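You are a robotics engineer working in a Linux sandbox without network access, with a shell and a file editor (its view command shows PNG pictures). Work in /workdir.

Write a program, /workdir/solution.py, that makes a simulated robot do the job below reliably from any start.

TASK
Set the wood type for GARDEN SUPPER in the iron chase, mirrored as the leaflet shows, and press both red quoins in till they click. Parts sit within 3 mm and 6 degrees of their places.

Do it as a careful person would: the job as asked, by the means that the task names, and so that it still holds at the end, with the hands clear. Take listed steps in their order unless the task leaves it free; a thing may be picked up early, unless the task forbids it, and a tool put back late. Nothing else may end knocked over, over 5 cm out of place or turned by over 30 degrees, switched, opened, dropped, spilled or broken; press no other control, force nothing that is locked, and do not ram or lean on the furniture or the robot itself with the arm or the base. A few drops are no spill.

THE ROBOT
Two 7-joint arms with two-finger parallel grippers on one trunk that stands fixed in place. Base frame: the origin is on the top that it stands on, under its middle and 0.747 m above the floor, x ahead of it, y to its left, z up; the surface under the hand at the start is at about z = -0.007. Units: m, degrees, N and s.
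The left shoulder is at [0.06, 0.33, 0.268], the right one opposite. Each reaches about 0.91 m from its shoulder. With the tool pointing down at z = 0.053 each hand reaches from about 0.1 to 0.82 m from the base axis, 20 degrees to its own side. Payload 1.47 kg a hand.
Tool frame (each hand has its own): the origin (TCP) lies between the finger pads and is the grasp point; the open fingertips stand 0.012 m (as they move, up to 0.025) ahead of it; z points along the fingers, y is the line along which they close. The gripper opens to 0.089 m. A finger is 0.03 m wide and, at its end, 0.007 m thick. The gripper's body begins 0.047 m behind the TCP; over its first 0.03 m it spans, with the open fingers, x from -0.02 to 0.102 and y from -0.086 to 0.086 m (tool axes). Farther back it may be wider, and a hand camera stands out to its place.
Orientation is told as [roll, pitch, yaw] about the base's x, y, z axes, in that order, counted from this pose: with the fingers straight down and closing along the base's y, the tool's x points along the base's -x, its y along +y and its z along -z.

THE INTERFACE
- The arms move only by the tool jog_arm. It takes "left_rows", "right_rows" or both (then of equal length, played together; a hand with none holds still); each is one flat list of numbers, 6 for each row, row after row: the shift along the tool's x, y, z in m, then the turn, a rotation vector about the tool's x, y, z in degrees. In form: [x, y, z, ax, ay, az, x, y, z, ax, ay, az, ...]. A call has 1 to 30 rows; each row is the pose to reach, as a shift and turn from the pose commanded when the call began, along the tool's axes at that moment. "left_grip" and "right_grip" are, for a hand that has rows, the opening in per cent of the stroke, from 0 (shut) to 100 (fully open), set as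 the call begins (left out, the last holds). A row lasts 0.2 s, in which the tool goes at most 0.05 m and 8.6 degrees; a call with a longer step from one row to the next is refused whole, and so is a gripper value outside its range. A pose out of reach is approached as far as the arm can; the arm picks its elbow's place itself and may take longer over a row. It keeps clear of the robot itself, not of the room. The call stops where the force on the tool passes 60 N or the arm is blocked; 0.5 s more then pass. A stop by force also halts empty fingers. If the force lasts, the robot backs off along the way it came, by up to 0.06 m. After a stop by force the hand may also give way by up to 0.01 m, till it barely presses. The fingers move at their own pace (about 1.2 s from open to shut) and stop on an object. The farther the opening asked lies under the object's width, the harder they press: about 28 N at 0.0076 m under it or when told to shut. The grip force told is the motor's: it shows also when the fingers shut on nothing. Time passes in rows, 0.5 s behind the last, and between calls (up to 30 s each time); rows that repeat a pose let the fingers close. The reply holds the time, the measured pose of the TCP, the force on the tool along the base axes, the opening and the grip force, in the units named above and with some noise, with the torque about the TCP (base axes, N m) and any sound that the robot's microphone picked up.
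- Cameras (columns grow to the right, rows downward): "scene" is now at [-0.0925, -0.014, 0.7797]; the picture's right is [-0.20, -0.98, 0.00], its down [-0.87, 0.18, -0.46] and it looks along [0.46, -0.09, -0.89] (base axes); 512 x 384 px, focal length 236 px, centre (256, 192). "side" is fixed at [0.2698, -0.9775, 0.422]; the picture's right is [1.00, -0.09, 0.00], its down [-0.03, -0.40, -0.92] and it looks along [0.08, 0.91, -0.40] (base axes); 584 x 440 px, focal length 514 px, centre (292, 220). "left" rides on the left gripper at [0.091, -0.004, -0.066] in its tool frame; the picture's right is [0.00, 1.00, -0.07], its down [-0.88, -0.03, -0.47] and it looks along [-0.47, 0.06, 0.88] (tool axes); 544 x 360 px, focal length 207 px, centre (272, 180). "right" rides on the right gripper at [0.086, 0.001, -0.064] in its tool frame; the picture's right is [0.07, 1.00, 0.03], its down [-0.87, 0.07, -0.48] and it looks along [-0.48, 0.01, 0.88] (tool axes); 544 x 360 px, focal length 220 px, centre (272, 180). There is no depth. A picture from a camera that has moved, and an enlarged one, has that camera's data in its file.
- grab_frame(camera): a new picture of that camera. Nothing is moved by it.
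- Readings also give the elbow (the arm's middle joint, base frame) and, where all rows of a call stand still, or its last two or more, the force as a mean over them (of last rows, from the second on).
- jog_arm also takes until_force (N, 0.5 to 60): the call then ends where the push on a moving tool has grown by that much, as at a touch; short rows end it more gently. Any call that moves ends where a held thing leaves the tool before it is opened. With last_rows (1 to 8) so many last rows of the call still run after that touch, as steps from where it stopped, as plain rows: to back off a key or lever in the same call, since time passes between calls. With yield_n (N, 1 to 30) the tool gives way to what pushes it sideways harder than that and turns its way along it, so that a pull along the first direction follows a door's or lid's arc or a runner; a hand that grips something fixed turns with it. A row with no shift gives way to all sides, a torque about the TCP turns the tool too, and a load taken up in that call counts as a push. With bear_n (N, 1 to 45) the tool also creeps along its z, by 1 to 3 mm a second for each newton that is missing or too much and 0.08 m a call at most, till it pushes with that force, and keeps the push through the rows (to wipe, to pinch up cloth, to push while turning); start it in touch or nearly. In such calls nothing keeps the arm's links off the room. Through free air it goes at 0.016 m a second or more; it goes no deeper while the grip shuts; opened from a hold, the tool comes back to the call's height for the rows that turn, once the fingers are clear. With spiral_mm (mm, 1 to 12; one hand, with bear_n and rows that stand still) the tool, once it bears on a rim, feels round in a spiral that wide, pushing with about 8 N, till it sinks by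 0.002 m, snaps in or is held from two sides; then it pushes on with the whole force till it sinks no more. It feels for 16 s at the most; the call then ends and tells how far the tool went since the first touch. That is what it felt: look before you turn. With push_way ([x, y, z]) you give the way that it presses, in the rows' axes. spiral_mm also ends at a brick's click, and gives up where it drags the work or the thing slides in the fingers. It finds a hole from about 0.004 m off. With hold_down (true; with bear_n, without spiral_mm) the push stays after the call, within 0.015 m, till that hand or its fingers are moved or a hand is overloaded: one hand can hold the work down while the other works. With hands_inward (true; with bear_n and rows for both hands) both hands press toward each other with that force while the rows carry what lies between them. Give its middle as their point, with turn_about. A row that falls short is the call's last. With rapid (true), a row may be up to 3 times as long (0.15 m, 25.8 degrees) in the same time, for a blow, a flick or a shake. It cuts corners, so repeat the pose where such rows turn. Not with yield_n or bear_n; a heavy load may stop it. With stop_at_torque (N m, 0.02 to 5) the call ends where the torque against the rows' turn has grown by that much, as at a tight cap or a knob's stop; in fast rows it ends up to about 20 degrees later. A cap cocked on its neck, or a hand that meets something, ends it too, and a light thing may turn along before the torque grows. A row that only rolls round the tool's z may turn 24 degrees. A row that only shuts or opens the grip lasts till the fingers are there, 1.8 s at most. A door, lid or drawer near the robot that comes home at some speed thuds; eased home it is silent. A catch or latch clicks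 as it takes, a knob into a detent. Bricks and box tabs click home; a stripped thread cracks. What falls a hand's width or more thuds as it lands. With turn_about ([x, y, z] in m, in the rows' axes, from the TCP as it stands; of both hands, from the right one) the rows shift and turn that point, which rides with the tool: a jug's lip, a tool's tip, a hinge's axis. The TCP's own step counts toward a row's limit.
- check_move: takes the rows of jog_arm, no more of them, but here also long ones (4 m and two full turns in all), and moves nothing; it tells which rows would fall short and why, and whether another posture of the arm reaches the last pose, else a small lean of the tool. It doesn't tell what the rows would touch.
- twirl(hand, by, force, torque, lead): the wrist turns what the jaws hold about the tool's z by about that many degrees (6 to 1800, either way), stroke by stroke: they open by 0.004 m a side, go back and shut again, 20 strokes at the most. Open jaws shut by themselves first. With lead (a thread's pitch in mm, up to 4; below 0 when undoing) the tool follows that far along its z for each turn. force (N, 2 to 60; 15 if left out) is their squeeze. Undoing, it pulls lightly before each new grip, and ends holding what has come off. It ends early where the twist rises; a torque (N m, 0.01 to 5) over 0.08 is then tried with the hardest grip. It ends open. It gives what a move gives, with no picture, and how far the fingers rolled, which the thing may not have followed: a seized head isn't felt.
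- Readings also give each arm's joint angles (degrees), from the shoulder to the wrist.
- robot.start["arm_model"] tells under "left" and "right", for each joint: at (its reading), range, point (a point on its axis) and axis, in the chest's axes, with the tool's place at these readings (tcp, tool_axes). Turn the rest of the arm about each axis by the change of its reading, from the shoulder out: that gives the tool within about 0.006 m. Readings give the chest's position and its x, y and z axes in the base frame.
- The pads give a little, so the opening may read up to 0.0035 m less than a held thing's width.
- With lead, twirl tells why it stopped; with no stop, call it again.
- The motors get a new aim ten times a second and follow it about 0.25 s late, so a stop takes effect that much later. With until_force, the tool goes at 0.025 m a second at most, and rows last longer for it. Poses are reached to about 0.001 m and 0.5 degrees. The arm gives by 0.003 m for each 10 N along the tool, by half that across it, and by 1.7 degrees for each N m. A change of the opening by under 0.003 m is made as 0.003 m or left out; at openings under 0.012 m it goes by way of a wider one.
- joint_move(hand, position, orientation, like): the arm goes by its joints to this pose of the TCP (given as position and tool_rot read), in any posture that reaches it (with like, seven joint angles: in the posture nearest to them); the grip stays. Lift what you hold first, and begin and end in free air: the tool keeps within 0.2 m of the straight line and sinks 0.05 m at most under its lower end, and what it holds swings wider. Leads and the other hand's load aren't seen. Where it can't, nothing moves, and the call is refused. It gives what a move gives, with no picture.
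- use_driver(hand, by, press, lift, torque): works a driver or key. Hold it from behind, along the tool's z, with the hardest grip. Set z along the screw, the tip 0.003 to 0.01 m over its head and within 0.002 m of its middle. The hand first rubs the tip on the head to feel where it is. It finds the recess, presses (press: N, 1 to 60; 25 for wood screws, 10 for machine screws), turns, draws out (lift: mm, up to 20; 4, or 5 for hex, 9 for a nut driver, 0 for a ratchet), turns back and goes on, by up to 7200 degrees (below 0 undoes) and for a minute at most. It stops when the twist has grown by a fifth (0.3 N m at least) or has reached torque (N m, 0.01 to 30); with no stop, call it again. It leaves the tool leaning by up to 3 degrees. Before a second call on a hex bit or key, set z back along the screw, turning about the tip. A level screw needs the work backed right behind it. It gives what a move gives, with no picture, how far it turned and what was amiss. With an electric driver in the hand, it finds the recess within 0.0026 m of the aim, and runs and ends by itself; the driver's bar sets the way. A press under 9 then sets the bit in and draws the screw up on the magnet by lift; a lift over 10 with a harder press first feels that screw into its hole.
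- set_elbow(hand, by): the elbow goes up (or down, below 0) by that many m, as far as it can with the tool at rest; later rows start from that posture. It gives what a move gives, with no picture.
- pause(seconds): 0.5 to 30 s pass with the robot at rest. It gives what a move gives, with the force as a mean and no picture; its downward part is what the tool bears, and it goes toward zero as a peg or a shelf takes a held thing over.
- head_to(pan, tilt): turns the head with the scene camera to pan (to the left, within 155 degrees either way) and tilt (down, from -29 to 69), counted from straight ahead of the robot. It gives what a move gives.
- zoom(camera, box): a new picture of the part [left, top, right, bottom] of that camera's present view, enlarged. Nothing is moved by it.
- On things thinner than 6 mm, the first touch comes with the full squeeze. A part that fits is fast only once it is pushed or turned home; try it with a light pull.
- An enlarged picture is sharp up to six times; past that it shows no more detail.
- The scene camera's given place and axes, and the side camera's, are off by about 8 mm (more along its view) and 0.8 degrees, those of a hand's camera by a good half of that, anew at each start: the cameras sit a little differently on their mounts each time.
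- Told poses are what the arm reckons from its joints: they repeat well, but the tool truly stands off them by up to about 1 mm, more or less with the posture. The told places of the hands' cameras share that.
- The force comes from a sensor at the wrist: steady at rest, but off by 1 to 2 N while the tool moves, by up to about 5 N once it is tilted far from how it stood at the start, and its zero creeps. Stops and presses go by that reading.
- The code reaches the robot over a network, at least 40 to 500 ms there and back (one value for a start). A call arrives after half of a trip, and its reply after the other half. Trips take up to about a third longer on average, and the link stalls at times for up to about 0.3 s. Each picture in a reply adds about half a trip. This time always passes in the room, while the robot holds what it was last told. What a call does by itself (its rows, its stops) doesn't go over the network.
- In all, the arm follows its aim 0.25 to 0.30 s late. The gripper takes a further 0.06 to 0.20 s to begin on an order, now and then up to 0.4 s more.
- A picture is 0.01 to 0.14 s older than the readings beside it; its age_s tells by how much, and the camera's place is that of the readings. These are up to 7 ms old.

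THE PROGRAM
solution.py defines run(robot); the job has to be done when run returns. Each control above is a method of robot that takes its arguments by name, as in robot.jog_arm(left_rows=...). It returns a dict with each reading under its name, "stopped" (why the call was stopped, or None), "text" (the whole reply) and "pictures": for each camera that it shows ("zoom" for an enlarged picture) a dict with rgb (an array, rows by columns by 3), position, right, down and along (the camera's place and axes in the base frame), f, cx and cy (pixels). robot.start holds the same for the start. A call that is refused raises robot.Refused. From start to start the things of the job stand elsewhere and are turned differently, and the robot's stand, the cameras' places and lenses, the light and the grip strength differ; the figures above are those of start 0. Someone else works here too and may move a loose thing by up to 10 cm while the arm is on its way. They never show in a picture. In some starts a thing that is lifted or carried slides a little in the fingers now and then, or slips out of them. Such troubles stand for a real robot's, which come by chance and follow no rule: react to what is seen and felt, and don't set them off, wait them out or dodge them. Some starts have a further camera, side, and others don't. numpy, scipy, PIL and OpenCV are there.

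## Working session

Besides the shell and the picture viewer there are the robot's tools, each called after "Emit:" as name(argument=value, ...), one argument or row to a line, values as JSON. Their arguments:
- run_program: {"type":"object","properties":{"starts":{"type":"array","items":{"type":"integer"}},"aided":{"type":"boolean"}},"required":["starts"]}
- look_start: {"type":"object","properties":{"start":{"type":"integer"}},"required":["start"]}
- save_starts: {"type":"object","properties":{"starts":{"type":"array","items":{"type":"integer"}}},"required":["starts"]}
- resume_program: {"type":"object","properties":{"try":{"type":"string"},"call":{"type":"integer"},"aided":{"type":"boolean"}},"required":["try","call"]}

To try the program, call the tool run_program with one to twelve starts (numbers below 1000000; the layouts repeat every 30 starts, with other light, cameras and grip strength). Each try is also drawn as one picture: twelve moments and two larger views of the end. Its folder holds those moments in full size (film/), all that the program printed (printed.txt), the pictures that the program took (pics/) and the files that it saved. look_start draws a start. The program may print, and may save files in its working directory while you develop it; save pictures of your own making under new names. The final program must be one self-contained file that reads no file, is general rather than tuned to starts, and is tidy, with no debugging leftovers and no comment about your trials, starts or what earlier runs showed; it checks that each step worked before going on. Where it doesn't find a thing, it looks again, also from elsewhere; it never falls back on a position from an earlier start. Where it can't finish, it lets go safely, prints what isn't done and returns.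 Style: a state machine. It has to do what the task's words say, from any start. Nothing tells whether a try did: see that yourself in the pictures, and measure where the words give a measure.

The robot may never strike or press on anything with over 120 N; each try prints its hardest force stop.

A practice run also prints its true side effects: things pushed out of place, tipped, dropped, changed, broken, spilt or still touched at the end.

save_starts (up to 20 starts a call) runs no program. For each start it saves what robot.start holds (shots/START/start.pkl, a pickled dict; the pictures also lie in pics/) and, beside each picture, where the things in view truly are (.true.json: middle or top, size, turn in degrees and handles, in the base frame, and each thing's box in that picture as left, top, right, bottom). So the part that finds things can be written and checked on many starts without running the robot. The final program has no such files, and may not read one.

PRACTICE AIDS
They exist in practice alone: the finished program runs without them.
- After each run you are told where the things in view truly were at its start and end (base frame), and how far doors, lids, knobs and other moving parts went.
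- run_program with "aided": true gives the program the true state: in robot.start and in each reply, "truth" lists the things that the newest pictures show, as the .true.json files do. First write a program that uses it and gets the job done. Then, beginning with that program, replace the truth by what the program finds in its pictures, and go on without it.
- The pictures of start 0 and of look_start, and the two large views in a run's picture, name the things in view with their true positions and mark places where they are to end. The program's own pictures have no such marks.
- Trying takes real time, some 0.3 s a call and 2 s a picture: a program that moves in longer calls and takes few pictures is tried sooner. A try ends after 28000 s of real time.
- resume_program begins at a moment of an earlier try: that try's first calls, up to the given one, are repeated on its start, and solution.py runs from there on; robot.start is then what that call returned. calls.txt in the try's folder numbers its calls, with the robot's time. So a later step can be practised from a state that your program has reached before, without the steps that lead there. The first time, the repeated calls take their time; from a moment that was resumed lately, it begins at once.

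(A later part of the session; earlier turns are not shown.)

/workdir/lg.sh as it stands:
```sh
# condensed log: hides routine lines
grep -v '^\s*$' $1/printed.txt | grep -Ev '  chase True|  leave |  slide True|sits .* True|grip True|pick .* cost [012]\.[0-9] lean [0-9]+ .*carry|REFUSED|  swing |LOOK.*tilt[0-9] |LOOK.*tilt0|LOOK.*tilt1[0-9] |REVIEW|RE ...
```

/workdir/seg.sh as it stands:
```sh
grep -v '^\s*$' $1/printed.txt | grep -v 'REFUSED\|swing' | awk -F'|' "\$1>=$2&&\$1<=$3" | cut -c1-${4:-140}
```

```bash
cd /workdir && cat src/f_room.py
```

```text
# ---------------------------------------------------------------- the forme

ROWS = ("GARDEN"[::-1], ["strip"], ["leaf", "daisy", "leaf"], ["strip"], "SUPPER"[::-1], ["strip"], ["quoin"] * 2)


class Slot:
    """A part's place in the chase's frame. `filled` is the pose of the part that sits there."""

    def __init__(self, shape, x, y, row, column):
        self.shape, self.kind = shape, shape.kind
        self.pose = shift(x, y, shape.half[2])
        self.row, self.column = row, column
        self.ends_row = column == len(ROWS[row]) - 1
        self.filled = None
        self.clicked = False
        self.looks = 0

    def __str__(self):
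        return f"{self.kind} (row {self.row + 1}, place {self.column + 1})"

    @property
    def rim(self):
        """Height of the wall or strip that the fingertips have to stay over."""
        beside_wall = self.row == 0 or self.kind == "strip"
        return (WALL_HEIGHT if beside_wall else SIZES["strip"][2] * MM) * self.shape.scale

    def takes(self, pose):
        """Whether a part at that pose in the chase is so near that closing up the rows brings it home."""
        if self.shape.reversible and pose[0, 0] < 0:
            pose = pose @ turn(z=180)
        x, y, z = (pose - self.pose)[:3, 3] / MM
        beside, short, high = {"strip": (3, 25, 3), "quoin": (3, 3, 8)}.get(self.kind, (3 if self.ends_row else 6, 7, 3))
        return -3 < x < beside and -short < y < 3 and abs(z) < high and abs(yaw_of(pose)) < 6 and pose[2, 2] > 0.985


def lay_out(scale):
    """The slots in the order of setting: row by row from the far wall, with the play shared out evenly."""
    rows = [[part_shape(kind, scale) for kind in row] for row in ROWS]
    width, y = INNER * scale
    y_gap = 2 * (y - sum(row[0].half[1] for row in rows)) / (len(rows) + 1)
    slots = []
    for number, row in enumerate(rows):
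        x, x_gap = -width, 2 * (width - sum(shape.half[0] for shape in row)) / (len(row) + 1)
        y -= y_gap + 2 * row[0].half[1]
        for column, shape in enumerate(row):
            x += x_gap + 2 * shape.half[0]
            middle = SEAT * (2 * column - 1, 1) * scale if shape.kind == "quoin" else (x - shape.half[0], y + shape.half[1])
            slots.append(Slot(shape, *middle, number, column))
    return slots


# ---------------------------------------------------------------- the work place

CARRY_HEIGHT = 0.05                     # of the lowest point of hand and load, over the table
DETOURS = (None, None, (0.28, -0.17, -0.13), (0.33, 0, -0.1))  # from the left shoulder
CLEAR_WIDTH = 0.45                      # from the chase to where other things may stand on the left
ROOM_WIDTH = 0.68                       # from the chase to where a wall may be on the left
CLUTTER_HEIGHT = 0.07
MAST = Box.between((-0.06, 0, 0), (-0.04, 0, 0.8), 0.04)


class Bench:
    """What is known of the work place, and the ways through it."""

    def __init__(self, arms):
        self.arms = arms
        self.table = 0.0
        self.body = [MAST] + [Box.between(arm.shoulder * (1, 1, 0), arm.shoulder, 0.058) for arm in arms]
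        self.fixtures = self.body
        self.clutter, self.bumps = [], []
        self.chase, self.chase_shape = None, ChaseShape(1.0)
        self.slots, self.loose = [], []
        self.at_work = list(arms)

    @property
    def scale(self):
        return self.chase_shape.scale

    def set_backdrop(self, leaflet):
        """Keeps the arms off the leaflet, if it was seen, off the walls and off what stands beside the work."""
        x, y = self.chase[:2, 3]
        wall = Box.between((0, -1.5, -0.1), (0.5, 1.5, 1.5))
        left = wall.moved(shift(y=max(y + ROOM_WIDTH, self.arms[0].shoulder[1] + ELBOW_ROOM - 0.02)) @ turn(z=90))
        if leaflet:
            top = leaflet.pose @ shift(leaflet.half[0], 0, leaflet.half[2])
            self.fixtures = self.body + [left, wall.moved(shift(*top[:2, 3]) @ turn(z=yaw_of(top) / 2)), leaflet]
        else:
            self.fixtures = self.body + [left, wall.moved(shift(x + 0.2) @ turn(y=LEAFLET_LEAN / 2))]
        self.clutter = [Box.between((x - 0.15, y + CLEAR_WIDTH, -1), (1.5, 1.5, self.table + CLUTTER_HEIGHT))]

    def covers(self, point):
        """Whether a point lies in the work area or just beside it."""
        return abs(point[1] - self.chase[1, 3]) < CLEAR_WIDTH + 0.09

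    def strays(self):
        """The loose parts that lie in or on the chase."""
        inside = Box(self.chase, (*self.chase_shape.outer - 5 * MM, 1))
        spots = grid(np.linspace(-1, 1, 9), (-1, 1), (-1, 1))
        return [part for part in self.loose
                if part.credible and inside.distance(apply(part.pose, spots * part.shape.half)).min() < 0]

    def contents(self, without=None):
        """The parts that are set, in the chase's frame."""
        return [slot.shape.bounds.moved(slot.filled) for slot in self.slots if slot.filled is not None and slot is not without]

    def forme(self, without=None):
        return [box.moved(self.chase) for box in self.chase_shape.walls + self.contents(without)]

    def things(self, without=None):
        loose = [part.box for part in self.loose if part is not without and part.credible]
        return [self.chase_shape.plate.moved(self.chase)] + self.forme() + loose

    def clearance(self, pose, spheres, boxes):
        """The least distance of spheres that ride with a pose from these boxes and the table."""
        points = apply(pose, spheres[:, :3])
        near = [box.distance(points) for box in boxes if box.distance(pose[:3, 3]) < 0.35]
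        return (np.min(near + [points[:, 2] - self.table], axis=0) - spheres[:, 3]).min()

    def obstacles(self, arm):
        """The fixtures, the clutter, where an arm met something, and the shoulder of the other arm, which is parked."""
        bulge = arm.shoulder * (1, -1, 1) + (0.02, 0.072 * arm.side, 0)
        return self.fixtures + self.clutter + self.bumps + [Box.between(bulge, bulge + (0, 0, 0.05), 0.065)]

    def forearm_gap(self, arm, joints):
        forearm = np.linspace(*arm.chain(joints)[1][3:5], 6)
        return min(box.distance(forearm).min() for box in self.obstacles(arm)) - 0.05

    def park(self, arm):
        """Takes an arm up in front of its shoulder, out of the scene camera's way."""
        goal = shift(*arm.shoulder + (0.25, 0.07 * arm.side, 0.13)) @ turn(z=180) @ DOWN
        if self._go(arm, goal, None):
            self.at_work.remove(arm)

    def park_all(self, but=None):
        for arm in sorted(self.at_work, key=lambda arm: -arm.pose[1, 3] * arm.side):
            if arm is not but:
                self.park(arm)

    def travel(self, arm, goal, load=None):
        """Takes the tool to a pose over all that lies on the table. `load` is the box that it holds."""
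        self.park_all(but=arm)
        self.at_work = [arm] + [other for other in self.at_work if other is not arm]
        return self._go(arm, goal, load)

    def _go(self, arm, goal, load):
        """Takes the tool into the open, swings it over by the joints, if need be by a detour, and brings it down."""
        joints = arm.solve(goal)
        if joints is None:
            return False
        spheres = hand_spheres(arm.opening)
        if load:
            spheres = np.vstack([spheres, np.c_[load.corners(), np.zeros(8)]])
        bumps = len(self.bumps)
        for way_out, swings, way_in in self._routes(arm, goal, joints, spheres):
            free = self._follow(arm, way_out)
            if free and all(self._swing(arm, *swing) for swing in swings):
                return self._follow(arm, way_in)
            if len(self.bumps) > bumps or (load and arm.link.slipped):
                break
            if not free:
                self._unfold(arm, spheres)
        return False

    def _routes(self, arm, goal, joints, spheres):
        """Clear routes from where the arm is now: the way out, the poses and postures to swing to, and the way in."""
        for detour in DETOURS:
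            for height in (CARRY_HEIGHT, 0.075, 0.12):
                way_out, start = self._into_the_open(arm, arm.aim, arm.joints, spheres, height)
                way_in, end = self._into_the_open(arm, goal, joints, spheres, height)
                postures = [start, end]
                if detour:
                    middle = arm.solve(shift(*arm.shoulder + np.multiply(detour, (1, arm.side, 1))) @ turn(z=180) @ DOWN)
                    postures[1:1] = [np.r_[middle[:6], posture[6]] for posture in postures]
                if all(self._passable(arm, *leg, spheres) for leg in zip(postures, postures[1:])):
                    poses = [arm.chain(posture)[0] for posture in postures[1:-1]] + way_in[-1:]
                    yield way_out, zip(poses, postures[1:]), way_in[::-1]
                    break

    def _swing(self, arm, pose, joints):
        """Swings an arm over and returns whether it arrived; if it meets something, it goes back and keeps off there."""
        start = arm.aim, arm.joints
        stopped = arm.swing(pose, joints)
        if stopped not in (None, "refused") and SLIP not in stopped:
            self.bumps.append(Box(arm.pose @ shift(z=-0.12), (0.02, 0.02, 0.12)))
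            arm.swing(*start)
        return not stopped

    def _into_the_open(self, arm, pose, joints, spheres, height):
        """The way from a pose up to that height and away from the robot's body; and the joint angles at its end."""
        lift = height - self.clearance(pose, spheres, [])
        if self.clearance(shift(z=max(lift, 0)) @ pose, spheres, self.clutter) < 0.02:
            lift += CLUTTER_HEIGHT + 0.025 - height
        lift *= lift > 1 * MM
        nearest = min(self.body, key=lambda box: box.distance(pose[:3, 3]))
        ways = unit((pose - nearest.pose)[:2, 3]), unit(apply(pose, WRIST[-1, :3])[:2] - arm.shoulder[:2])
        least_slack = min(arm.slack(joints) - 1, 2)
        for retreat, away in [(0, ways[0]), *itertools.product((0.03, 0.06, 0.1, 0.14), ways)]:
            end = shift(*away * retreat, lift) @ pose
            found = arm.solve_near(joints, end)
            if (found is not None and found[3] < MOST_FOLD and arm.slack(found) > least_slack
                    and self.clearance(end, spheres, self.body) > 0.025):
                break
        way = [pose] + [shift(*away * 0.01, lift) @ pose] * bool(lift and retreat) + [end] * bool(lift or retreat)
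        return way, joints if found is None else found

    def _unfold(self, arm, spheres):
        """Frees an arm that is caught at the ends of its joints: the elbow opens, the wrist turns back, the hand rises."""
        here = arm.chain(arm.joints)[0]
        eased = np.clip(arm.joints, arm.limits[:, 0] + 12, arm.limits[:, 1] - 12)
        for elbow, shoulder in itertools.product((-10, -5), (0, -4, 4, -8)):
            pose = arm.chain(eased + (0, shoulder, 0, elbow, 0, 0, 0))[0] @ inv(here) @ arm.aim
            pose = shift(z=max(0, self.clearance(arm.aim, spheres, []) + 0.02 - self.clearance(pose, spheres, []))) @ pose
            if self.clearance(pose, spheres, self.obstacles(arm)) > 0.015 and arm.reaches(pose):
                arm.move(pose, step=0.01, until_force=8)
                return

    def _passable(self, arm, one, other, spheres):
        """Whether the even way from one posture to the other is clear, or no nearer to anything than its ends."""
        postures = np.linspace(one, other, 5 + int(abs(other - one).max() / 12))
        poses = [arm.chain(joints)[0] for joints in postures]
        gaps = np.array([(self.clearance(pose, spheres, self.obstacles(arm)) - 0.02, self.clearance(pose, spheres, []) - 0.044,
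                          self.forearm_gap(arm, joints) - 0.02, arm.elbow_gap(joints))
                         for pose, joints in zip(poses, postures)])
        bow = norm((poses[len(poses) // 2] - (poses[0] + poses[-1]) / 2)[:3, 3])
        return bow < 0.16 and (gaps.min(axis=0) > np.minimum(0, np.minimum(gaps[0], gaps[-1])) - 4 * MM).all()

    @staticmethod
    def _follow(arm, way):
        """Moves the tool on from the first pose of a way, through the others; returns whether it arrived."""
        if len(way) == 1:
            return True
        if (len(way) > 2 and not arm.reaches(*way[1:])) or arm.move(*way[1:], way[-1]):
            return False
        if norm((arm.pose - way[-1])[:3, 3]) > 5 * MM or angle_between(arm.pose, way[-1]) > 3:
            arm.aim = arm.pose
            return False
        return True

    def viewpoints(self, arms, points, surround, eye):
        """Arms and tool poses that put the hand's camera at the eye, or near it, with the points in plain view."""
        turns = [turn(z=yaw) @ turn(y=lean) @ DOWN for yaw in range(0, 360, 30) for lean in (0, -25, 30)]
        inward = unit(np.array([0.33, 0.0, eye[2] + 0.1]) - eye)
        for retreat, arm in itertools.product((0, 0.04, 0.08, 0.13), arms):
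            spheres = hand_spheres(arm.opening)
            for pose in [arm.aim] + sorted(turns, key=lambda pose: angle_between(arm.aim, pose) + 400 * (1 + pose[2, 2])):
                pose = placed(pose, eye + inward * retreat - pose[:3, :3] @ arm.camera.on_carrier[:3, 3])
                view = arm.camera.preview(pose)
                if (view.shows(points).all() and view.frames(surround).all() and self.clearance(pose, spheres, []) > CARRY_HEIGHT
                        and self.clearance(pose, spheres, self.obstacles(arm)) > 0.027):
                    joints = arm.solve(pose)
                    if joints is not None and joints[3] < MOST_FOLD:
                        yield arm, pose

    def look(self, arms, subject, way, margin):
        """A close-up of a box with that margin round it, by a hand camera that stands that way off it; or None."""
        corners = subject.corners()
        rim = grid((-margin, margin), (-margin, margin), [0]) @ levelled(subject.pose)[:3, :3].T
        needed, wanted = ((corners[:, None] + rim * part).reshape(-1, 3) for part in (0.5, 1))
        for arm, pose in itertools.islice(self.viewpoints(arms, corners, needed, subject.pose[:3, 3] + way), 4):
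            if self.travel(arm, pose):
                return arm.camera.close_up(wanted)
        return None

    def arms_for(self, point):
        """The arms, the handier one for that place first."""
        return sorted(self.arms, key=lambda arm: norm(point - arm.shoulder) - 0.1 * (arm in self.at_work))
```

```bash
cd /workdir && cat src/e_arm.py; cat dev/tail.py
```

```text
# ---------------------------------------------------------------- the robot

DOWN = np.diag([-1.0, 1.0, -1.0, 1.0])  # the tool pointing down and closing along y
STROKE = 88.7 * MM
FINGER_HALF_WIDTH = 15 * MM
TIP_THICKNESS = 7.3 * MM
SHUT_TIP = 5.5 * MM                     # from the TCP to where a shut fingertip pushes
RIB_THICKNESS = 14 * MM                 # of a finger with the rib on its back
RIB_START = 7 * MM                      # from the fingertip
WRIST = np.array([(0, 0, -165, 42), (0, 0, -210, 42), (0, 0, -255, 45)]) * MM  # spheres, in the tool frame
SLIP = "left the tool"                  # in the reason for a stop
MOST_FOLD = 168                         # degrees of the elbow, for a move by the joints
ELBOW_ROOM = 0.26                       # that an arm may take up outside its shoulder, where a wall may be


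def tip_length(opening):
    """How far the fingertips stand ahead of the TCP; they swing on links."""
    return np.sqrt((55 * MM) ** 2 - (opening / 2 - 9 * MM) ** 2) - 30 * MM


def hand_spheres(opening):
    """Points and spheres (x, y, z, radius) that outline the hand, in the tool frame."""
    gap, tip = opening / 2, tip_length(opening)
    pad = grid(np.linspace(-1, 1, 7) * FINGER_HALF_WIDTH, (0, TIP_THICKNESS), np.arange(0, -33, -8) * MM, [0])
    rib = grid((-7.5 * MM, 0, 7.5 * MM), [RIB_THICKNESS], np.arange(0, -25, -6) * MM - RIB_START, [0])
    links = np.array([(-6, 8, -42, 11), (6, 8, -42, 11), (0, 26, -61, 12), (0, 38, -72, 12)]) * MM
    side = np.vstack([np.vstack([pad, rib, links]) + (0, gap, tip, 0), np.array([(0, 22, -72, 31), (0, 15, -112, 37)]) * MM])
    camera_and_motor = np.array([(95, 0, -78, 21), (60, 0, -110, 10), (-40, 0, -105, 26)]) * MM
    return np.vstack([side, side * (1, -1, 1, 1), camera_and_motor, WRIST])


def finger_screens(opening):
    """What the fingers hide from the hand's camera, in the tool frame."""
    gap, tip = opening / 2, tip_length(opening)
    pieces = [(FINGER_HALF_WIDTH, -0.6 * MM, RIB_THICKNESS, 0), (17 * MM, -2 * MM, 45 * MM, 34 * MM)]
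    return [Box.between((-x - MM, sign * (gap + inner), -0.1), (x + MM, sign * (gap + outer), tip + MM - start))
            for x, inner, outer, start in pieces for sign in (-1, 1)]


class Link:
    """The robot's controls, its newest readings, what it has heard and whether it has felt a thing slip out."""

    def __init__(self, robot):
        self.robot = robot
        self.readings = dict(robot.start)
        self.sounds = []
        self.slipped = False

    def call(self, control, **arguments):
        reply = getattr(self.robot, control)(**arguments)
        self.readings.update(reply)
        self.sounds += [line for line in reply["text"].splitlines() if line.startswith("heard")]
        self.slipped |= SLIP in (reply["stopped"] or "")
        return reply


class Camera:
    """One of the robot's cameras. `carrier` gives the pose of what it rides on, `screens` what rides along."""

    def __init__(self, link, name, carrier=lambda: np.eye(4), screens=lambda: []):
        self.link, self.name, self.carrier, self.screens = link, name, carrier, screens
        self.mount = np.eye(4)
        self.frame = self.whole()
        self.on_carrier = inv(carrier()) @ self.frame.told

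    def _view(self, picture):
        return View(picture, self.mount, [box.moved(self.carrier()) for box in self.screens()])

    def whole(self):
        return self._view(self.link.call("grab_frame", camera=self.name)["pictures"][self.name])

    def preview(self, carrier):
        """The camera's geometry with its carrier at that pose."""
        self.frame.told, self.frame.mount = carrier @ self.on_carrier, self.mount
        self.frame.screens = [box.moved(carrier) for box in self.screens()]
        return self.frame

    def close_up(self, points):
        """An enlarged picture of the part of the view that these points span."""
        pixels = self.preview(self.carrier()).project(points)
        low = np.clip(pixels.min(axis=0), 0, self.frame.size - 40)
        high = np.clip(pixels.max(axis=0), low + 40, self.frame.size)
        reply = self.link.call("zoom", camera=self.name, box=[int(edge) for edge in (*low, *high)])
        return self._view(reply["pictures"]["zoom"])


class Arm:
    """One arm: its readings, its kinematics and its plain moves. `aim` follows the commanded pose."""

    def __init__(self, link, name):
        self.link, self.name = link, name
        model = link.readings["arm_model"][name]
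        chest = shift(*link.readings["chest position"])
        chest[:3, :3] = Rotation.from_matrix(np.transpose(link.readings["chest axes"])).as_matrix()
        self.rest_joints, self.limits = np.array(model["at"]), np.array(model["range"])
        self.points, self.axes = apply(chest, model["point"]), unit(np.array(model["axis"]) @ chest[:3, :3].T)
        self.rest_tool = chest @ shift(*model["tcp"])
        self.rest_tool[:3, :3] @= Rotation.from_matrix(np.transpose(model["tool_axes"])).as_matrix()
        self.shoulder = self.points[0]
        self.side = np.sign(self.shoulder[1])
        self.camera = Camera(link, name, lambda: self.pose, lambda: finger_screens(self.opening))
        self.aim = self.pose

    def reading(self, what):
        return np.array(self.link.readings[f"{self.name}_{what}"], float)

    @property
    def pose(self):
        pose = shift(*self.reading("position"))
        pose[:3, :3] = Rotation.from_euler("xyz", self.reading("tool_rot"), degrees=True).as_matrix()
        return pose @ DOWN

    @property
    def joints(self):
        return self.reading("joint angles")

    @property
    def opening(self):
        return float(self.reading("gripper_width"))

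    @property
    def force(self):
        return self.reading("ft_force")

    def chain(self, joints):
        """The tool's pose at these joint angles, with a point on each joint's axis and the axes."""
        rotation, offset, points, axes = np.eye(3), np.zeros(3), [], []
        for point, axis, angle in zip(self.points, self.axes, np.radians(joints - self.rest_joints)):
            points.append(rotation @ point + offset)
            axes.append(rotation @ axis)
            rotation = rotation @ cv2.Rodrigues(axis * angle)[0]
            offset = points[-1] - rotation @ point
        moved = shift(*offset)
        moved[:3, :3] = rotation
        return moved @ self.rest_tool, np.array(points), np.array(axes)

    def solve(self, pose):
        """Joint angles for a pose, with the elbow up and in; None if it is out of reach."""
        out = apply(pose, (0, 0, -0.25)) - self.shoulder
        best, best_slack = None, 1.0
        for twist in (0, 25, -25, 50, -50):
            joints = np.array([self.axes[0, 2] * np.degrees(np.arctan2(out[1], out[0])) - twist, 0, twist, 115, 0, 65, 0])
            joints[6] = yaw_of(inv(self.chain(joints)[0]) @ pose) * np.sign(self.axes[6] @ self.rest_tool[:3, 2])
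            joints = self.solve_near(joints, pose)
            if joints is not None and self.elbow_gap(joints) > 0 and self.slack(joints) > best_slack:
                best, best_slack = joints, self.slack(joints) + 3
            if best_slack > 12:
                break
        return best

    def solve_near(self, joints, pose):
        """Joint angles for a pose that are near these and have the same twist of the upper arm; or None."""
        for _ in range(20):
            tool, points, axes = self.chain(joints)
            miss = np.r_[pose[:3, 3] - tool[:3, 3], 0.2 * cv2.Rodrigues(pose[:3, :3] @ tool[:3, :3].T)[0].ravel()]
            if norm(miss) < 0.3 * MM:
                return wrap(joints - self.limits.mean(axis=1)) + self.limits.mean(axis=1)
            slopes = np.hstack([np.cross(axes, tool[:3, 3] - points), 0.2 * axes]).T * [1, 1, 0, 1, 1, 1, 1]
            step = np.degrees(slopes.T @ np.linalg.solve(slopes @ slopes.T + 1e-4 * np.eye(6), miss))
            joints = joints + step * min(1, 30 / abs(step).max())
        return None

    def slack(self, joints):
        """Degrees left to the nearest end of a joint."""
        return min((joints - self.limits[:, 0]).min(), (self.limits[:, 1] - joints).min())

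    def elbow_gap(self, joints):
        """How much of the room outside the shoulder the upper arm and the elbow leave free."""
        out = (self.chain(joints)[1][2:4, 1] - self.shoulder[1]) * self.side
        return ELBOW_ROOM - max(out + (0.06, 0.11))

    def _rows(self, poses):
        legs = [inv(self.aim) @ pose for pose in poses]
        return {f"{self.name}_rows": [float(value) for leg in legs for value in (*leg[:3, 3], *rotvec(leg))]}

    def move(self, *path, step=0.04, opening=None, **options):
        """Moves the tool through these poses on straight lines. Returns why it was stopped, or None."""
        poses = [self.aim]
        for start, end in zip((self.aim, *path), path):
            count = int(max(norm(end[:3, 3] - start[:3, 3]) / step, angle_between(start, end) / 8)) + 1
            poses += [between(start, end, k / count) for k in range(1, count + 1)]
        if opening is not None:
            options[f"{self.name}_grip"] = float(np.clip(100 * opening / STROKE, 0, 100))
        for first in range(1, len(poses), 30):
            rows = poses[first:first + 30]
            stopped = self.link.call("jog_arm", **self._rows(rows), **options)["stopped"]
            if stopped:
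                self.aim = self._nearest_on(poses) if "row's line" in stopped else self.pose
                return stopped
            self.aim = rows[-1]
        return None

    def _nearest_on(self, poses):
        here = self.pose
        steps = [between(a, b, part) for a, b in zip(poses, poses[1:]) for part in np.linspace(0, 1, 11)]
        return min(steps, key=lambda pose: norm(pose[:3, 3] - here[:3, 3]) + 0.02 * np.linalg.norm((pose - here)[:3, :3]))

    def set_opening(self, opening):
        """Opens or shuts the fingers and waits for them."""
        for _ in range(3):
            before = self.opening
            self.move(self.aim, opening=opening)
            if abs(self.opening - opening) < 2 * MM or abs(self.opening - before) < 0.3 * MM or self.squeezes:
                return

    @property
    def squeezes(self):
        return self.reading("grasp_force") > 8

    def reaches(self, *path):
        return "fall short" not in self.link.call("check_move", **self._rows(path))["text"]

    def swing(self, pose, joints):
        """Goes to a pose by the joints. Returns why it did not get there, or None."""
        angles = Rotation.from_matrix((pose @ DOWN)[:3, :3]).as_euler("xyz", degrees=True)
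        try:
            stopped = self.link.call("joint_move", hand=self.name, position=pose[:3, 3].tolist(),
                                     orientation=angles.tolist(), like=joints.tolist())["stopped"]
        except self.link.robot.Refused:
            return "refused"
        self.aim = self.pose if stopped else pose
        return stopped


# ================================================================ development tracing (not in the final program)
import time, pickle, traceback, functools
np.set_printoptions(precision=1, suppress=True, linewidth=200)
J = None; NCALL = [0]; TRUTH = []
def P(*a): print('%d|%.0f' % (NCALL[0], J.link.readings['clock'] if J else 0), *a)
def tk(t):
    k = t['name'].replace('letter ', '').replace(' block', '').replace('spacing ', ''); return k.upper() if len(k) == 1 else k
def desc(p):
    if p is None: return 'None'
    s = '%s %.2f %s yaw%.0f tilt%.0f%s' % (p.kind, p.score, (p.pose[:3, 3] * 1e3).round().astype(int), yaw_of(p.pose), np.degrees(np.arccos(np.clip(p.pose[2, 2], -1, 1))), '' if p.faced else ' UNFACED')
    T = [t for t in J.link.readings.get('truth') or [] if tk(t) == p.kind and norm(np.array(t['centre']) - p.pose[:3, 3]) < .03]
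    if T: s += ' err%s y%.0f T%d' % ((p.box.pose[:3, 3] - T[0]['centre']) * 1e3, wrap(2 * (yaw_of(p.pose) - T[0]['yaw'])) / 2 if p.shape.reversible else wrap(yaw_of(p.pose) - T[0]['yaw']), T[0]['tilt'])
    return s
def hook(cls, name, after, before=None):
    f = getattr(cls, name)
    @functools.wraps(f)
    def g(self, *a, **k):
        b = before(self, *a) if before else None
        r = f(self, *a, **k); after(self, r, b, *a, **k); return r
    setattr(cls, name, g)
def _call(s, r, b, control, **k):
    NCALL[0] += 1
    if r.get('stopped') and 'as much as was asked' not in r['stopped']: P('  STOP', control, r['stopped'][:150])
    for l in r['text'].splitlines():
        if l.startswith('heard'): P('  HEARD', l)
        if 'short' in l: P('  SHORT', control, l[:170])
hook(Link, 'call', _call)
def _view(s, v, b, pic):
    v.id = NCALL[0]
    META[v.id] = dict(mount=v.mount, screens=[(x.pose, x.half) for x in v.screens], pic={k: x for k, x in pic.items() if k != 'rgb'})
    cv2.imwrite('v%04d.png' % v.id, np.asarray(pic['rgb'])[:, :, ::-1])
META = {}
hook(Camera, '_view', _view)
def ch(s): return '%s %.2f' % (s.bench.chase[:3, 3] * 1e3, yaw_of(s.bench.chase))
def F(s): return s.bench.chase[:3, :3].T @ s.grasp.arm.force
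hook(Job, 'calibrate_hand', lambda s, r, b, a: P('cal', a.name, round(r, 4), ch(s)))
hook(Job, 'survey', lambda s, r, b: P('survey', '; '.join('%s %.2f (%.0f,%.0f)%s' % (p.kind, p.score, *p.pose[:2, 3] * 1e3, '' if p.upright else 'L') for p in s.bench.loose), 'leaflet', (s.bench.fixtures[-1].pose @ shift(-s.bench.fixtures[-1].half[0], 0, s.bench.fixtures[-1].half[2]))[:3, 3] * 1e3))
hook(Job, 'look_closely', lambda s, r, b, e: P('LOOK', s.slot, '->', desc(r)))
hook(Job, 'look_around', lambda s, r, b, p: P('  around', np.array(p) * 1e3, [desc(x)[:24] for x in r]))
hook(Job, 'look_for_tumbled', lambda s, r, b, sh, p: P('  tumbled', np.array(p) * 1e3, desc(r)))
hook(Job, 'pick', lambda s, r, b: P('  pick', s.grasp.arm.name, 'cost %.1f lean %.0f open %.1f w %.1f/%.1f' % (s.grasp.cost, np.degrees(np.arccos(min(1, -s.grasp.tool[2, 2]))), (s.grasp.opening - s.grasp.width) * 500, s.grasp.arm.opening * 1e3, s.grasp.width * 1e3), '->', r.__name__))
hook(Job, 'measure_grip', lambda s, r, b: P('  grip', r, 'score %.2f' % max(FITS[b[1]:]), len(FITS) - b[1], (inv(s.grasp.grip) - inv(b[0]))[:3, 3] * 1e3, rotvec(inv(s.grasp.grip) @ b[0]), 'tip %.1f at %.0f' % (s.fingertips()[:, 2].min() * 1e3, inv(s.grasp.grip)[0, 3] * 1e3), ' '.join(desc(Part(s.grasp.shape, s.grasp.arm.pose @ inv(s.grasp.grip), 0)).split('tilt')[1:])), lambda s: (s.grasp.grip, len(FITS)))
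hook(Job, 'track_chase', lambda s, r, b, a: P('  chase', r, ch(s), 'share %.2f' % SHARES[-1]))
hook(Job, 'lower', lambda s, r, b, *a, **k: (not r or s.link.readings['stopped']) and P('  lower', r, np.array(a) * 1e3, s.held_offset() * 1e3, F(s)))
hook(Job, 'slide_left', lambda s, r, b, *a, **k: P('  slide', r is not None, s.held_offset() * 1e3, F(s)))
hook(Job, 'leave_part', lambda *a: None, lambda s: P('  leave', s.held_offset() * 1e3, F(s)))
hook(Job, 'sits', lambda s, r, b, slot, v, w: P('  sits', slot.kind, r, '%.2f' % LAST[0].score, (LAST[0].pose - slot.pose)[:3, 3] * 1e3, rotvec(LAST[0].pose)))
MOVES = []
hook(Arm, 'move', lambda s, r, b, *a, **k: MOVES.append((s.pose, s.force, bool(r))))
hook(Job, 'push', lambda s, r, b, arm, sl: P('  push', r, *['%s%s%s' % (apply(inv(s.bench.chase), m[0][:3, 3])[1:] * 1e3 - (1e3 * (sl[0].pose[1, 3] - sl[0].shape.half[1]), 24.4), (s.bench.chase[:3, :3].T @ m[1])[1:], '*' * m[2]) for m in MOVES[-4:-1]], round(arm.opening * 1e3, 1)))
hook(Bench, '_go', lambda s, r, b, arm, goal, load: r or P('  NOGO', arm.name, goal[:3, 3] * 1e3, arm.joints, arm.solve(goal)))
hook(Arm, 'swing', lambda s, r, b, p, q: (r or abs(s.joints - q).max() > 12) and P('  swing', r, b, q, s.joints), lambda s, *a: s.joints)
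for n in ('put_aside', 'recover', 'back_out', 'make_room', 'press_quoin', 'review', 'check_row'):
    hook(Job, n, lambda *a: None, lambda s, n=n: P('  ' + n.upper()))
hook(Bench, '_unfold', lambda s, r, b, arm, sp: P('  UNFOLD', b, arm.joints), lambda s, arm, sp: arm.joints)
hook(Job, 'take_back', lambda s, r, b, sl: P('  TAKEBACK', sl))
FITS = []; LAST = [None]; SHARES = []
_fp = fit_part; _fe = fit_edges
def fit_part(*a, **k):
    r = _fp(*a, **k); FITS.append(r.score); LAST[0] = r; return r
def fit_edges(*a, **k):
    r = _fe(*a, **k); SHARES.append(r[1]); return r
DROPS = 0
def harness(robot):
    rng = np.random.default_rng(int(abs(robot.start['left_position'][0]) * 1e4) + int(robot.start['pictures']['scene']['rgb'].sum() % 1000))
    plan = set(rng.choice(20, DROPS, replace=False).tolist()); edge = [bool(DROPS)]; carry = Job.carry
    def f(s):
        i = s.bench.slots.index(s.slot); g = s.grasp; arm = g.arm
        if s.slot.kind == 'strip' and edge[0]:
            edge[0] = False; g.rest = turn(x=75)
            for pose in itertools.islice(free_poses(s.bench, g, s.overview), 6):
                if s.bench.travel(arm, pose @ g.grip, g.load): break
        elif i in plan:
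            plan.remove(i)
            pose = s.bench.chase @ shift(*rng.uniform(-.07, .07, 2), .036 + g.shape.half[2]) @ turn(z=rng.uniform(-60, 60)) @ turn(*rng.uniform(-12, 12, 2)) @ g.grip
            s.bench.travel(arm, shift(z=.012) @ pose, g.load)
        else: return carry(s)
        P('  DROP', s.slot, (inv(s.bench.chase) @ arm.pose)[:3, 3] * 1e3); arm.set_opening(arm.opening + .012); raise Slipped
    f.__name__ = 'carry'; Job.carry = f
def run(robot):
    harness(robot)
    global J
    t0 = time.time(); J = Job(robot)
    f = Link.call
    def limited(s, *a, **k):
        if NCALL[0] > LIMIT: raise RuntimeError('call limit')
        try: return f(s, *a, **k)
        except robot.Refused as e: P('  REFUSED', a, str(e)[:200]); raise
    Link.call = limited
    try: J.run()
    except Exception: print(traceback.format_exc()[-1500:])
    finally:
        b = J.bench
        pickle.dump(dict(views=META, chase=b.chase, scale=b.scale, table=b.table), open('meta.pkl', 'wb'))
        print('real %.0f cpu %.0f' % (time.time() - t0, time.process_time()), 'set', sum(s.filled is not None for s in b.slots))
        print(' ' * 3000)
LIMIT = 1300
```

```bash
cd /workdir && for s in 18 25; do echo == $s; sh lg.sh runs/022_start$s | grep -v NOGO | tail -42; done
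```

```text
== 18
352|742 LOOK strip 2.1 -> None
363|772   pick right cost 2.7 lean 30 open 7.0 w 88.4/14.5 -> inspect
374|796   pick right cost 2.6 lean 30 open 7.0 w 88.9/14.5 -> inspect
383|820   pick right cost 3.1 lean 45 open 7.0 w 88.9/14.5 -> inspect
392|835   pick right cost 3.3 lean 45 open 7.0 w 88.9/14.5 -> inspect
401|853   pick right cost 3.5 lean 60 open 7.0 w 88.9/14.5 -> inspect
414|879   pick right cost 3.2 lean 30 open 7.0 w 88.9/14.5 -> inspect
422|896   pick right cost 3.5 lean 30 open 7.0 w 88.9/14.5 -> inspect
432|921   pick right cost 3.5 lean 30 open 7.0 w 88.9/14.5 -> inspect
445|945   pick right cost 3.6 lean 45 open 7.0 w 88.4/14.5 -> inspect
453|961   pick right cost 4.2 lean 60 open 7.0 w 88.4/14.5 -> inspect
465|986   pick right cost 4.0 lean 60 open 7.0 w 88.9/14.5 -> inspect
472|1004   pick right cost 4.9 lean 30 open 7.0 w 88.9/14.5 -> inspect
479|1026   pick right cost 4.7 lean 45 open 7.0 w 88.9/14.5 -> inspect
485|1044   pick right cost 5.2 lean 45 open 7.0 w 88.9/14.5 -> inspect
496|1068   pick right cost 5.5 lean 30 open 7.0 w 88.9/14.5 -> inspect
505|1091   pick right cost 6.0 lean 45 open 7.0 w 88.9/14.5 -> inspect
518|1115   pick right cost 5.7 lean 30 open 7.0 w 88.9/14.5 -> inspect
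525|1129   pick right cost 6.2 lean 45 open 7.0 w 88.9/14.5 -> inspect
534|1148   pick right cost 6.5 lean 60 open 7.0 w 88.9/14.5 -> inspect
543|1167   pick right cost 6.6 lean 30 open 7.0 w 88.9/14.5 -> inspect
553|1192   pick right cost 6.5 lean 30 open 7.0 w 88.9/14.5 -> inspect
566|1217   pick right cost 6.2 lean 30 open 7.0 w 88.9/14.5 -> inspect
579|1243   pick right cost 6.6 lean 45 open 7.0 w 88.9/14.5 -> inspect
587|1259   pick right cost 6.7 lean 60 open 7.0 w 88.9/14.5 -> inspect
597|1286   pick left cost 7.0 lean 30 open 2.5 w 88.9/14.5 -> inspect
607|1316   pick right cost 6.7 lean 60 open 7.0 w 88.9/14.5 -> inspect
616|1338   pick left cost 7.0 lean 30 open 2.5 w 88.9/14.5 -> inspect
632|1377   pick right cost 6.9 lean 60 open 7.0 w 88.9/14.5 -> inspect
640|1397   pick right cost 8.3 lean 45 open 7.0 w 88.9/14.5 -> inspect
646|1413   pick right cost 8.1 lean 30 open 7.0 w 88.9/14.5 -> inspect
658|1441   pick right cost 8.6 lean 30 open 7.0 w 88.4/14.5 -> inspect
667|1463   pick right cost 9.1 lean 45 open 7.0 w 88.4/14.5 -> inspect
680|1488   pick right cost 8.6 lean 30 open 7.0 w 88.4/14.5 -> inspect
692|1511   pick right cost 9.2 lean 30 open 7.0 w 88.4/14.5 -> inspect
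700|1526   pick right cost 9.4 lean 45 open 7.0 w 88.4/14.5 -> inspect
708|1542   pick right cost 9.6 lean 30 open 7.0 w 88.4/14.5 -> inspect
718|1566   pick right cost 9.6 lean 30 open 7.0 w 88.4/14.5 -> inspect
726|1582   pick right cost 9.5 lean 60 open 7.0 w 88.4/14.5 -> inspect
Stopped: too many attempts at strip 2.1
Not done: strip 2.1 is not in its place; leaf (row 3, place 1) is not in its place; daisy (row 3, place 2) is not in its plac
real 1635 cpu 369 set 6
== 25
230|489   pick left cost 1.2 lean 0 open 7.0 w 22.4/22.6 -> put_aside
318|634   DROP strip 2.1 [265.6 145.6  47.8]
402|797   DROP daisy 3.2 [ 57.3 -40.4  86.4]
418|831   pick right cost 1.0 lean 15 open 7.0 w 29.3/29.5 -> put_aside
430|852   CHECK_ROW
476|951   STOP jog_arm stopped in row 4 (right hand): the held thing left the tool
498|1013   tumbled [ 175.7 -542.9    9.1] leaf 0.76 [ 185 -580    8] yaw43 tilt87 err[-0.1 -0.3 -0.4] y-0 T84
498|1013 LOOK leaf 3.3 -> leaf 0.76 [ 185 -580    8] yaw43 tilt87 err[-0.1 -0.3 -0.4] y-0 T84
504|1027   pick right cost 0.6 lean 7 open 7.0 w 54.0/54.1 -> put_aside
526|1076   tumbled [ 440.5 -375.5   22.5] leaf 0.58 [ 473 -387    3] yaw146 tilt95 UNFACED
526|1076 LOOK leaf 3.3 -> leaf 0.58 [ 473 -387    3] yaw146 tilt95 UNFACED
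534|1096   pick right cost 0.8 lean 5 open 7.0 w 88.8/22.9 -> inspect
540|1104 LOOK leaf 3.3 -> None
633|1456   tumbled [ 295.  -135.6] None
   ... +1
655|1504   tumbled [295.    4.4] leaf 0.58 [231  32  13] yaw150 tilt180 UNFACED
661|1516 LOOK leaf 3.3 -> None
669|1537   tumbled [ 455.  -135.6] None
   ... +1
685|1570   tumbled [ 455.  -275.6] leaf 0.49 [ 526 -273   22] yaw-4 tilt90 UNFACED
691|1579 LOOK leaf 3.3 -> None
699|1603   tumbled [455.    4.4] None
707|1623   tumbled [ 125.  -275.6] leaf 0.49 [ 192 -315    4] yaw-6 tilt92 UNFACED
713|1633 LOOK leaf 3.3 -> None
721|1655   tumbled [125.    4.4] leaf 0.55 [202  24   3] yaw82 tilt98 UNFACED
727|1669 LOOK leaf 3.3 -> None
741|1702   tumbled [ 295.  -415.6] None
   ... +1
759|1742   tumbled [ 455.  -415.6] leaf 0.56 [ 433 -388   11] yaw51 tilt94 UNFACED err[ 3.5 -3.7 -6.3] y-6 T90
765|1753 LOOK leaf 3.3 -> None
774|1776   tumbled [455.  144.4] None
785|1804   tumbled [ 125.  -415.6] leaf 0.48 [ 170 -432   23] yaw180 tilt83 UNFACED
791|1813 LOOK leaf 3.3 -> None
806|1848   tumbled [125.  144.4] None
   ... +2
839|1916   tumbled [ 455.  -555.6] leaf 0.46 [ 457 -625   21] yaw131 tilt88 UNFACED
845|1926 LOOK leaf 3.3 -> None
854|1946   tumbled [455.  284.4] None
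   ... +2
Stopped: no part found for leaf 3.3
Not done: leaf 3.3 is not in its place; strip (row 4, place 1) is not in its place; R (row 5, place 1) is not in its place; E
real 2126 cpu 513 set 9
```

```bash
cd /workdir && sh seg.sh runs/022_start18 215 375 170 | grep -v NOGO | head -50; echo; sh seg.sh runs/022_start25 295 545 170 | grep -v NOGO | grep -v 'chase True\|slide\|leave\|push' | head -70
```

```text
215|454   grip True score 0.80 1 [ 0.4 -0.3  0.4] [-0.   0.7  0.4] tip 11.9 at 6 1 err[0.4 0.7 1.2] y-0 T0
216|454   chase True [320.3 -77.9   6.1] -99.98 share 0.57
218|461   slide True [-1.6 -2.2  1.1] [ 1.4 -0.2 -0.2]
219|462   leave [-1.6 -2.1  1.1] [ 1.3 -0.3 -0.1]
223|467   sits R True 0.82 [-1.2 -1.9  0. ] [0.  0.  0.9]
228|482 LOOK A (row 1, place 5) -> A 0.91 [258 278  14] yaw5 tilt0 err[-0.7  0.5 -0.1] y1 T0
237|505   pick right cost 1.5 lean 0 open 7.0 w 31.2/31.2 -> carry
240|508   grip True score 0.83 1 [-0.7 -0.3 -0. ] [-0.3  0.8 -0. ] tip 11.5 at 4 1 err[-0.  -0.1 -0.1] y0 T0
241|508   chase True [320.5 -77.6   6. ] -99.91 share 1.00
243|515   slide True [-1.3 -2.2  1.5] [ 1.4 -0.1  0. ]
244|516   leave [-1.3 -2.2  1.4] [ 1.1 -0.2  0. ]
248|522   sits A True 0.84 [-0.5 -2.   0. ] [0.  0.  0.1]
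253|531 LOOK G (row 1, place 6) -> G 0.90 [188  76  14] yaw50 tilt0 err[-0.1 -0.1  0.7] y0 T0
260|548   pick right cost 1.1 lean 0 open 7.0 w 31.2/31.2 -> carry
261|552   DROP G (row 1, place 6) [-11.5 -57.2  84.1]
262|553   RECOVER
270|574   around [263.5 -53.7  11.7] ['quoin 1.00 [304 106  11]', 'P 0.84 [480 -63   8] yaw', 'quoin 0.75 [ 177 -212   ', 'E 0.73 [492   9   5] yaw']
278|595   tumbled [263.5 -53.7  11.7] G 0.82 [278 -75  22] yaw180 tilt90 err[0.5 0.2 0.8] y1 T90
278|595 LOOK G (row 1, place 6) -> G 0.82 [278 -75  22] yaw180 tilt90 err[0.5 0.2 0.8] y1 T90
285|612   pick right cost 1.9 lean 30 open 7.0 w 24.7/24.9 -> put_aside
285|612   PUT_ASIDE
301|643 LOOK G (row 1, place 6) -> G 0.87 [160  42   7] yaw150 tilt0 err[0.3 0.4 0.7] y-0 T0
301|643   CHECK_ROW
306|650   chase True [320.6 -77.2   6.1] -100.03 share 0.57
306|650   sits N True 0.84 [-0.2 -2.   0.1] [-0.9  0.8  0.2]
306|650   sits E True 0.86 [-0.7 -2.4  0.2] [-0.6  1.4 -0.3]
306|650   sits D True 0.90 [-0.6 -2.4 -0. ] [-0.6 -0.7 -0.3]
306|650   sits R True 0.91 [-1.  -2.2 -0.2] [-0.5 -0.8  0.1]
306|650   sits A True 0.90 [-0.8 -2.2  0. ] [-0.1 -0.6  0.5]
310|655 LOOK G (row 1, place 6) -> G 0.87 [161  43   8] yaw151 tilt0 err[0.6 0.5 1.1] y1 T0
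316|672   pick right cost 0.8 lean 0 open 7.0 w 31.2/31.2 -> carry
320|679   grip True score 0.84 1 [ 0.2 -0.6  0.4] [0.  0.8 0. ] tip 12.0 at 6 1 err[-0.2  0.5 -0. ] y0 T0
321|679   chase True [320.4 -77.4   6. ] -99.95 share 1.00
323|685   slide True [-2.4 -2.2 13.2] [ 2.  -0.3  0.2]
325|688   leave [-1.1 -2.   1.6] [ 0.3 -0.   0.1]
329|693   sits G True 0.83 [-1.2 -1.5  0. ] [ 0.   0.  -0.4]
333|699 LOOK strip (row 2, place 1) -> strip 0.83 [ 361 -328    9] yaw72 tilt0 err[-0.2  0.3 -0.1] y-0 T0
339|718   pick right cost 0.8 lean 0 open 7.0 w 14.3/14.5 -> carry
342|723   DROP strip (row 2, place 1) [117.1 121.7  47.5]
343|724   RECOVER
352|742   around [ 419.9 -238.    11.7] ['leaf 0.75 [ 427 -358   1']
352|742 LOOK strip (row 2, place 1) -> None
356|754 LOOK strip (row 2, place 1) -> strip 0.99 [ 171 -375    2] yaw89 tilt0 err[-0.3 -0.3 -1. ] y-1 T0
363|772   pick right cost 2.7 lean 30 open 7.0 w 88.4/14.5 -> inspect
367|776 LOOK strip (row 2, place 1) -> strip 0.99 [ 171 -375    2] yaw89 tilt0 err[-0.4 -0.3 -0.8] y-1 T0
374|796   pick right cost 2.6 lean 30 open 7.0 w 88.9/14.5 -> inspect

296|592   grip True score 0.82 1 [-0.2 -0.2 -0.1] [ 0.1  0.6 -0.2] tip 10.9 at 6 1 err[-0.5  0.5  0.6] y0 T0
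305|606   sits G True 0.89 [-1.6 -1.8  0. ] [ 0.   0.  -0.3]
309|611 LOOK strip (row 2, place 1) -> strip 0.97 [ 351 -417    6] yaw82 tilt0 err[-0.2 -0.1  0.1] y0 T0
315|628   pick right cost 0.7 lean 0 open 7.0 w 13.6/13.8 -> carry
318|634   DROP strip (row 2, place 1) [265.6 145.6  47.8]
319|636   RECOVER
328|652   around [ 420.  -395.6    9.1] ['U 0.84 [ 284 -388    6] ', 'strip 0.83 [ 342 -273   ', 'strip 0.82 [ 537 -333   ', 'S 0.82 [ 419 -470    2] ']
332|665 LOOK strip (row 2, place 1) -> strip 0.98 [ 341 -273    0] yaw173 tilt0 err[-0.7 -0.3  0. ] y-0 T0
338|681   pick right cost 0.7 lean 0 open 7.0 w 13.6/13.8 -> carry
342|686   grip True score 0.98 1 [-0.4  0.2  0.3] [ 0.2 -0.7 -0. ] tip 5.9 at -0 0 err[0.4 0.1 2.2] y0 T0
351|702   sits strip True 0.83 [  0.1 -21.3   0. ] [ 0.  0. -0.]
365|725   sits strip True 0.99 [-0.8  0.5 -0.5] [ 0.   0.1 -0. ]
373|738 LOOK leaf (row 3, place 1) -> leaf 0.81 [419 152  11] yaw-82 tilt0 err[-0.7  0.8 -0.2] y0 T0
379|751   pick left cost 1.0 lean 0 open 7.0 w 19.6/19.7 -> carry
382|754   grip True score 0.64 45 [-0.7 -0.2 -0.1] [-0.4 -0.   0.4] tip 12.9 at -1 0 err[ 0.4  0.1 -0.4] y-0 T0
390|769   sits leaf True 0.76 [ 0.3 -3.1  0. ] [0. 0. 0.]
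394|779 LOOK daisy (row 3, place 2) -> daisy 0.86 [409  71  11] yaw-67 tilt0 err[-0.4  0.3  0.1] y-0 T0
401|795   pick left cost 1.1 lean 0 open 7.0 w 19.6/19.7 -> carry
402|797   DROP daisy (row 3, place 2) [ 57.3 -40.4  86.4]
403|798   RECOVER
412|815 LOOK daisy (row 3, place 2) -> daisy 0.91 [ 247 -166   13] yaw101 tilt0 err[0.  0.2 0.3] y-0 T0
418|831   pick right cost 1.0 lean 15 open 7.0 w 29.3/29.5 -> put_aside
418|831   PUT_ASIDE
430|852 LOOK daisy (row 3, place 2) -> daisy 0.89 [180  25   4] yaw-90 tilt0 err[ 0.1 -0.2  0.4] y0 T0
430|852   CHECK_ROW
435|864   sits leaf True 0.92 [ 0.3 -3.3 -0.2] [-0.2 -0.   0.3]
439|874 LOOK daisy (row 3, place 2) -> daisy 0.90 [180  25   5] yaw-90 tilt0 err[-0.2 -0.3  0.9] y-0 T0
445|888   pick right cost 0.7 lean 0 open 7.0 w 19.6/19.7 -> carry
449|893   grip True score 0.84 1 [ 0.  -0.   0.4] [-0.3  0.2  0.4] tip 13.4 at 3 0 err[-0.7 -0.1  0.1] y-0 T0
457|906   sits daisy True 0.84 [-1.1 -3.8  0. ] [0.  0.  0.3]
460|912   around [200.  329.9] []
463|924   around [ 200.  -330.1] ['U 0.89 [ 292 -394   -3] ', 'S 0.83 [ 420 -470    8] ', 'strip 0.79 [ 423 -354   ']
465|930   around [ 160.  -480.1] ['U 0.87 [ 287 -388   10] ', 'leaf 0.78 [ 176 -548    ']
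469|938 LOOK leaf (row 3, place 3) -> leaf 0.86 [ 175 -543   11] yaw-55 tilt0 err[-0.7 -0.1  0.2] y-0 T0
476|951   STOP jog_arm stopped in row 4 (right hand): the held thing left the tool; the commanded pose is now the measured one
476|951   RECOVER
484|972   around [ 175.7 -542.9    9.1] ['U 0.87 [ 288 -388   11] ', 'P 0.72 [ 378 -328    4] ']
498|1013   tumbled [ 175.7 -542.9    9.1] leaf 0.76 [ 185 -580    8] yaw43 tilt87 err[-0.1 -0.3 -0.4] y-0 T84
498|1013 LOOK leaf (row 3, place 3) -> leaf 0.76 [ 185 -580    8] yaw43 tilt87 err[-0.1 -0.3 -0.4] y-0 T84
504|1027   pick right cost 0.6 lean 7 open 7.0 w 54.0/54.1 -> put_aside
504|1027   PUT_ASIDE
518|1052   around [ 440.5 -375.5   22.5] ['U 0.89 [ 284 -388    7] ', 'strip 0.81 [ 658 -354   ']
526|1076   tumbled [ 440.5 -375.5   22.5] leaf 0.58 [ 473 -387    3] yaw146 tilt95 UNFACED
526|1076 LOOK leaf (row 3, place 3) -> leaf 0.58 [ 473 -387    3] yaw146 tilt95 UNFACED
534|1096   pick right cost 0.8 lean 5 open 7.0 w 88.8/22.9 -> inspect
540|1104   around [ 473.  -387.4    2.9] ['E 0.86 [ 503 -239    1] ', 'U 0.85 [ 283 -387    4] ', 'strip 0.81 [ 670 -310   ']
540|1104 LOOK leaf (row 3, place 3) -> None
543|1117   around [100.  189.9] ['P 0.82 [246 155   7] yaw', 'daisy 0.71 [-15 338   5]']
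```

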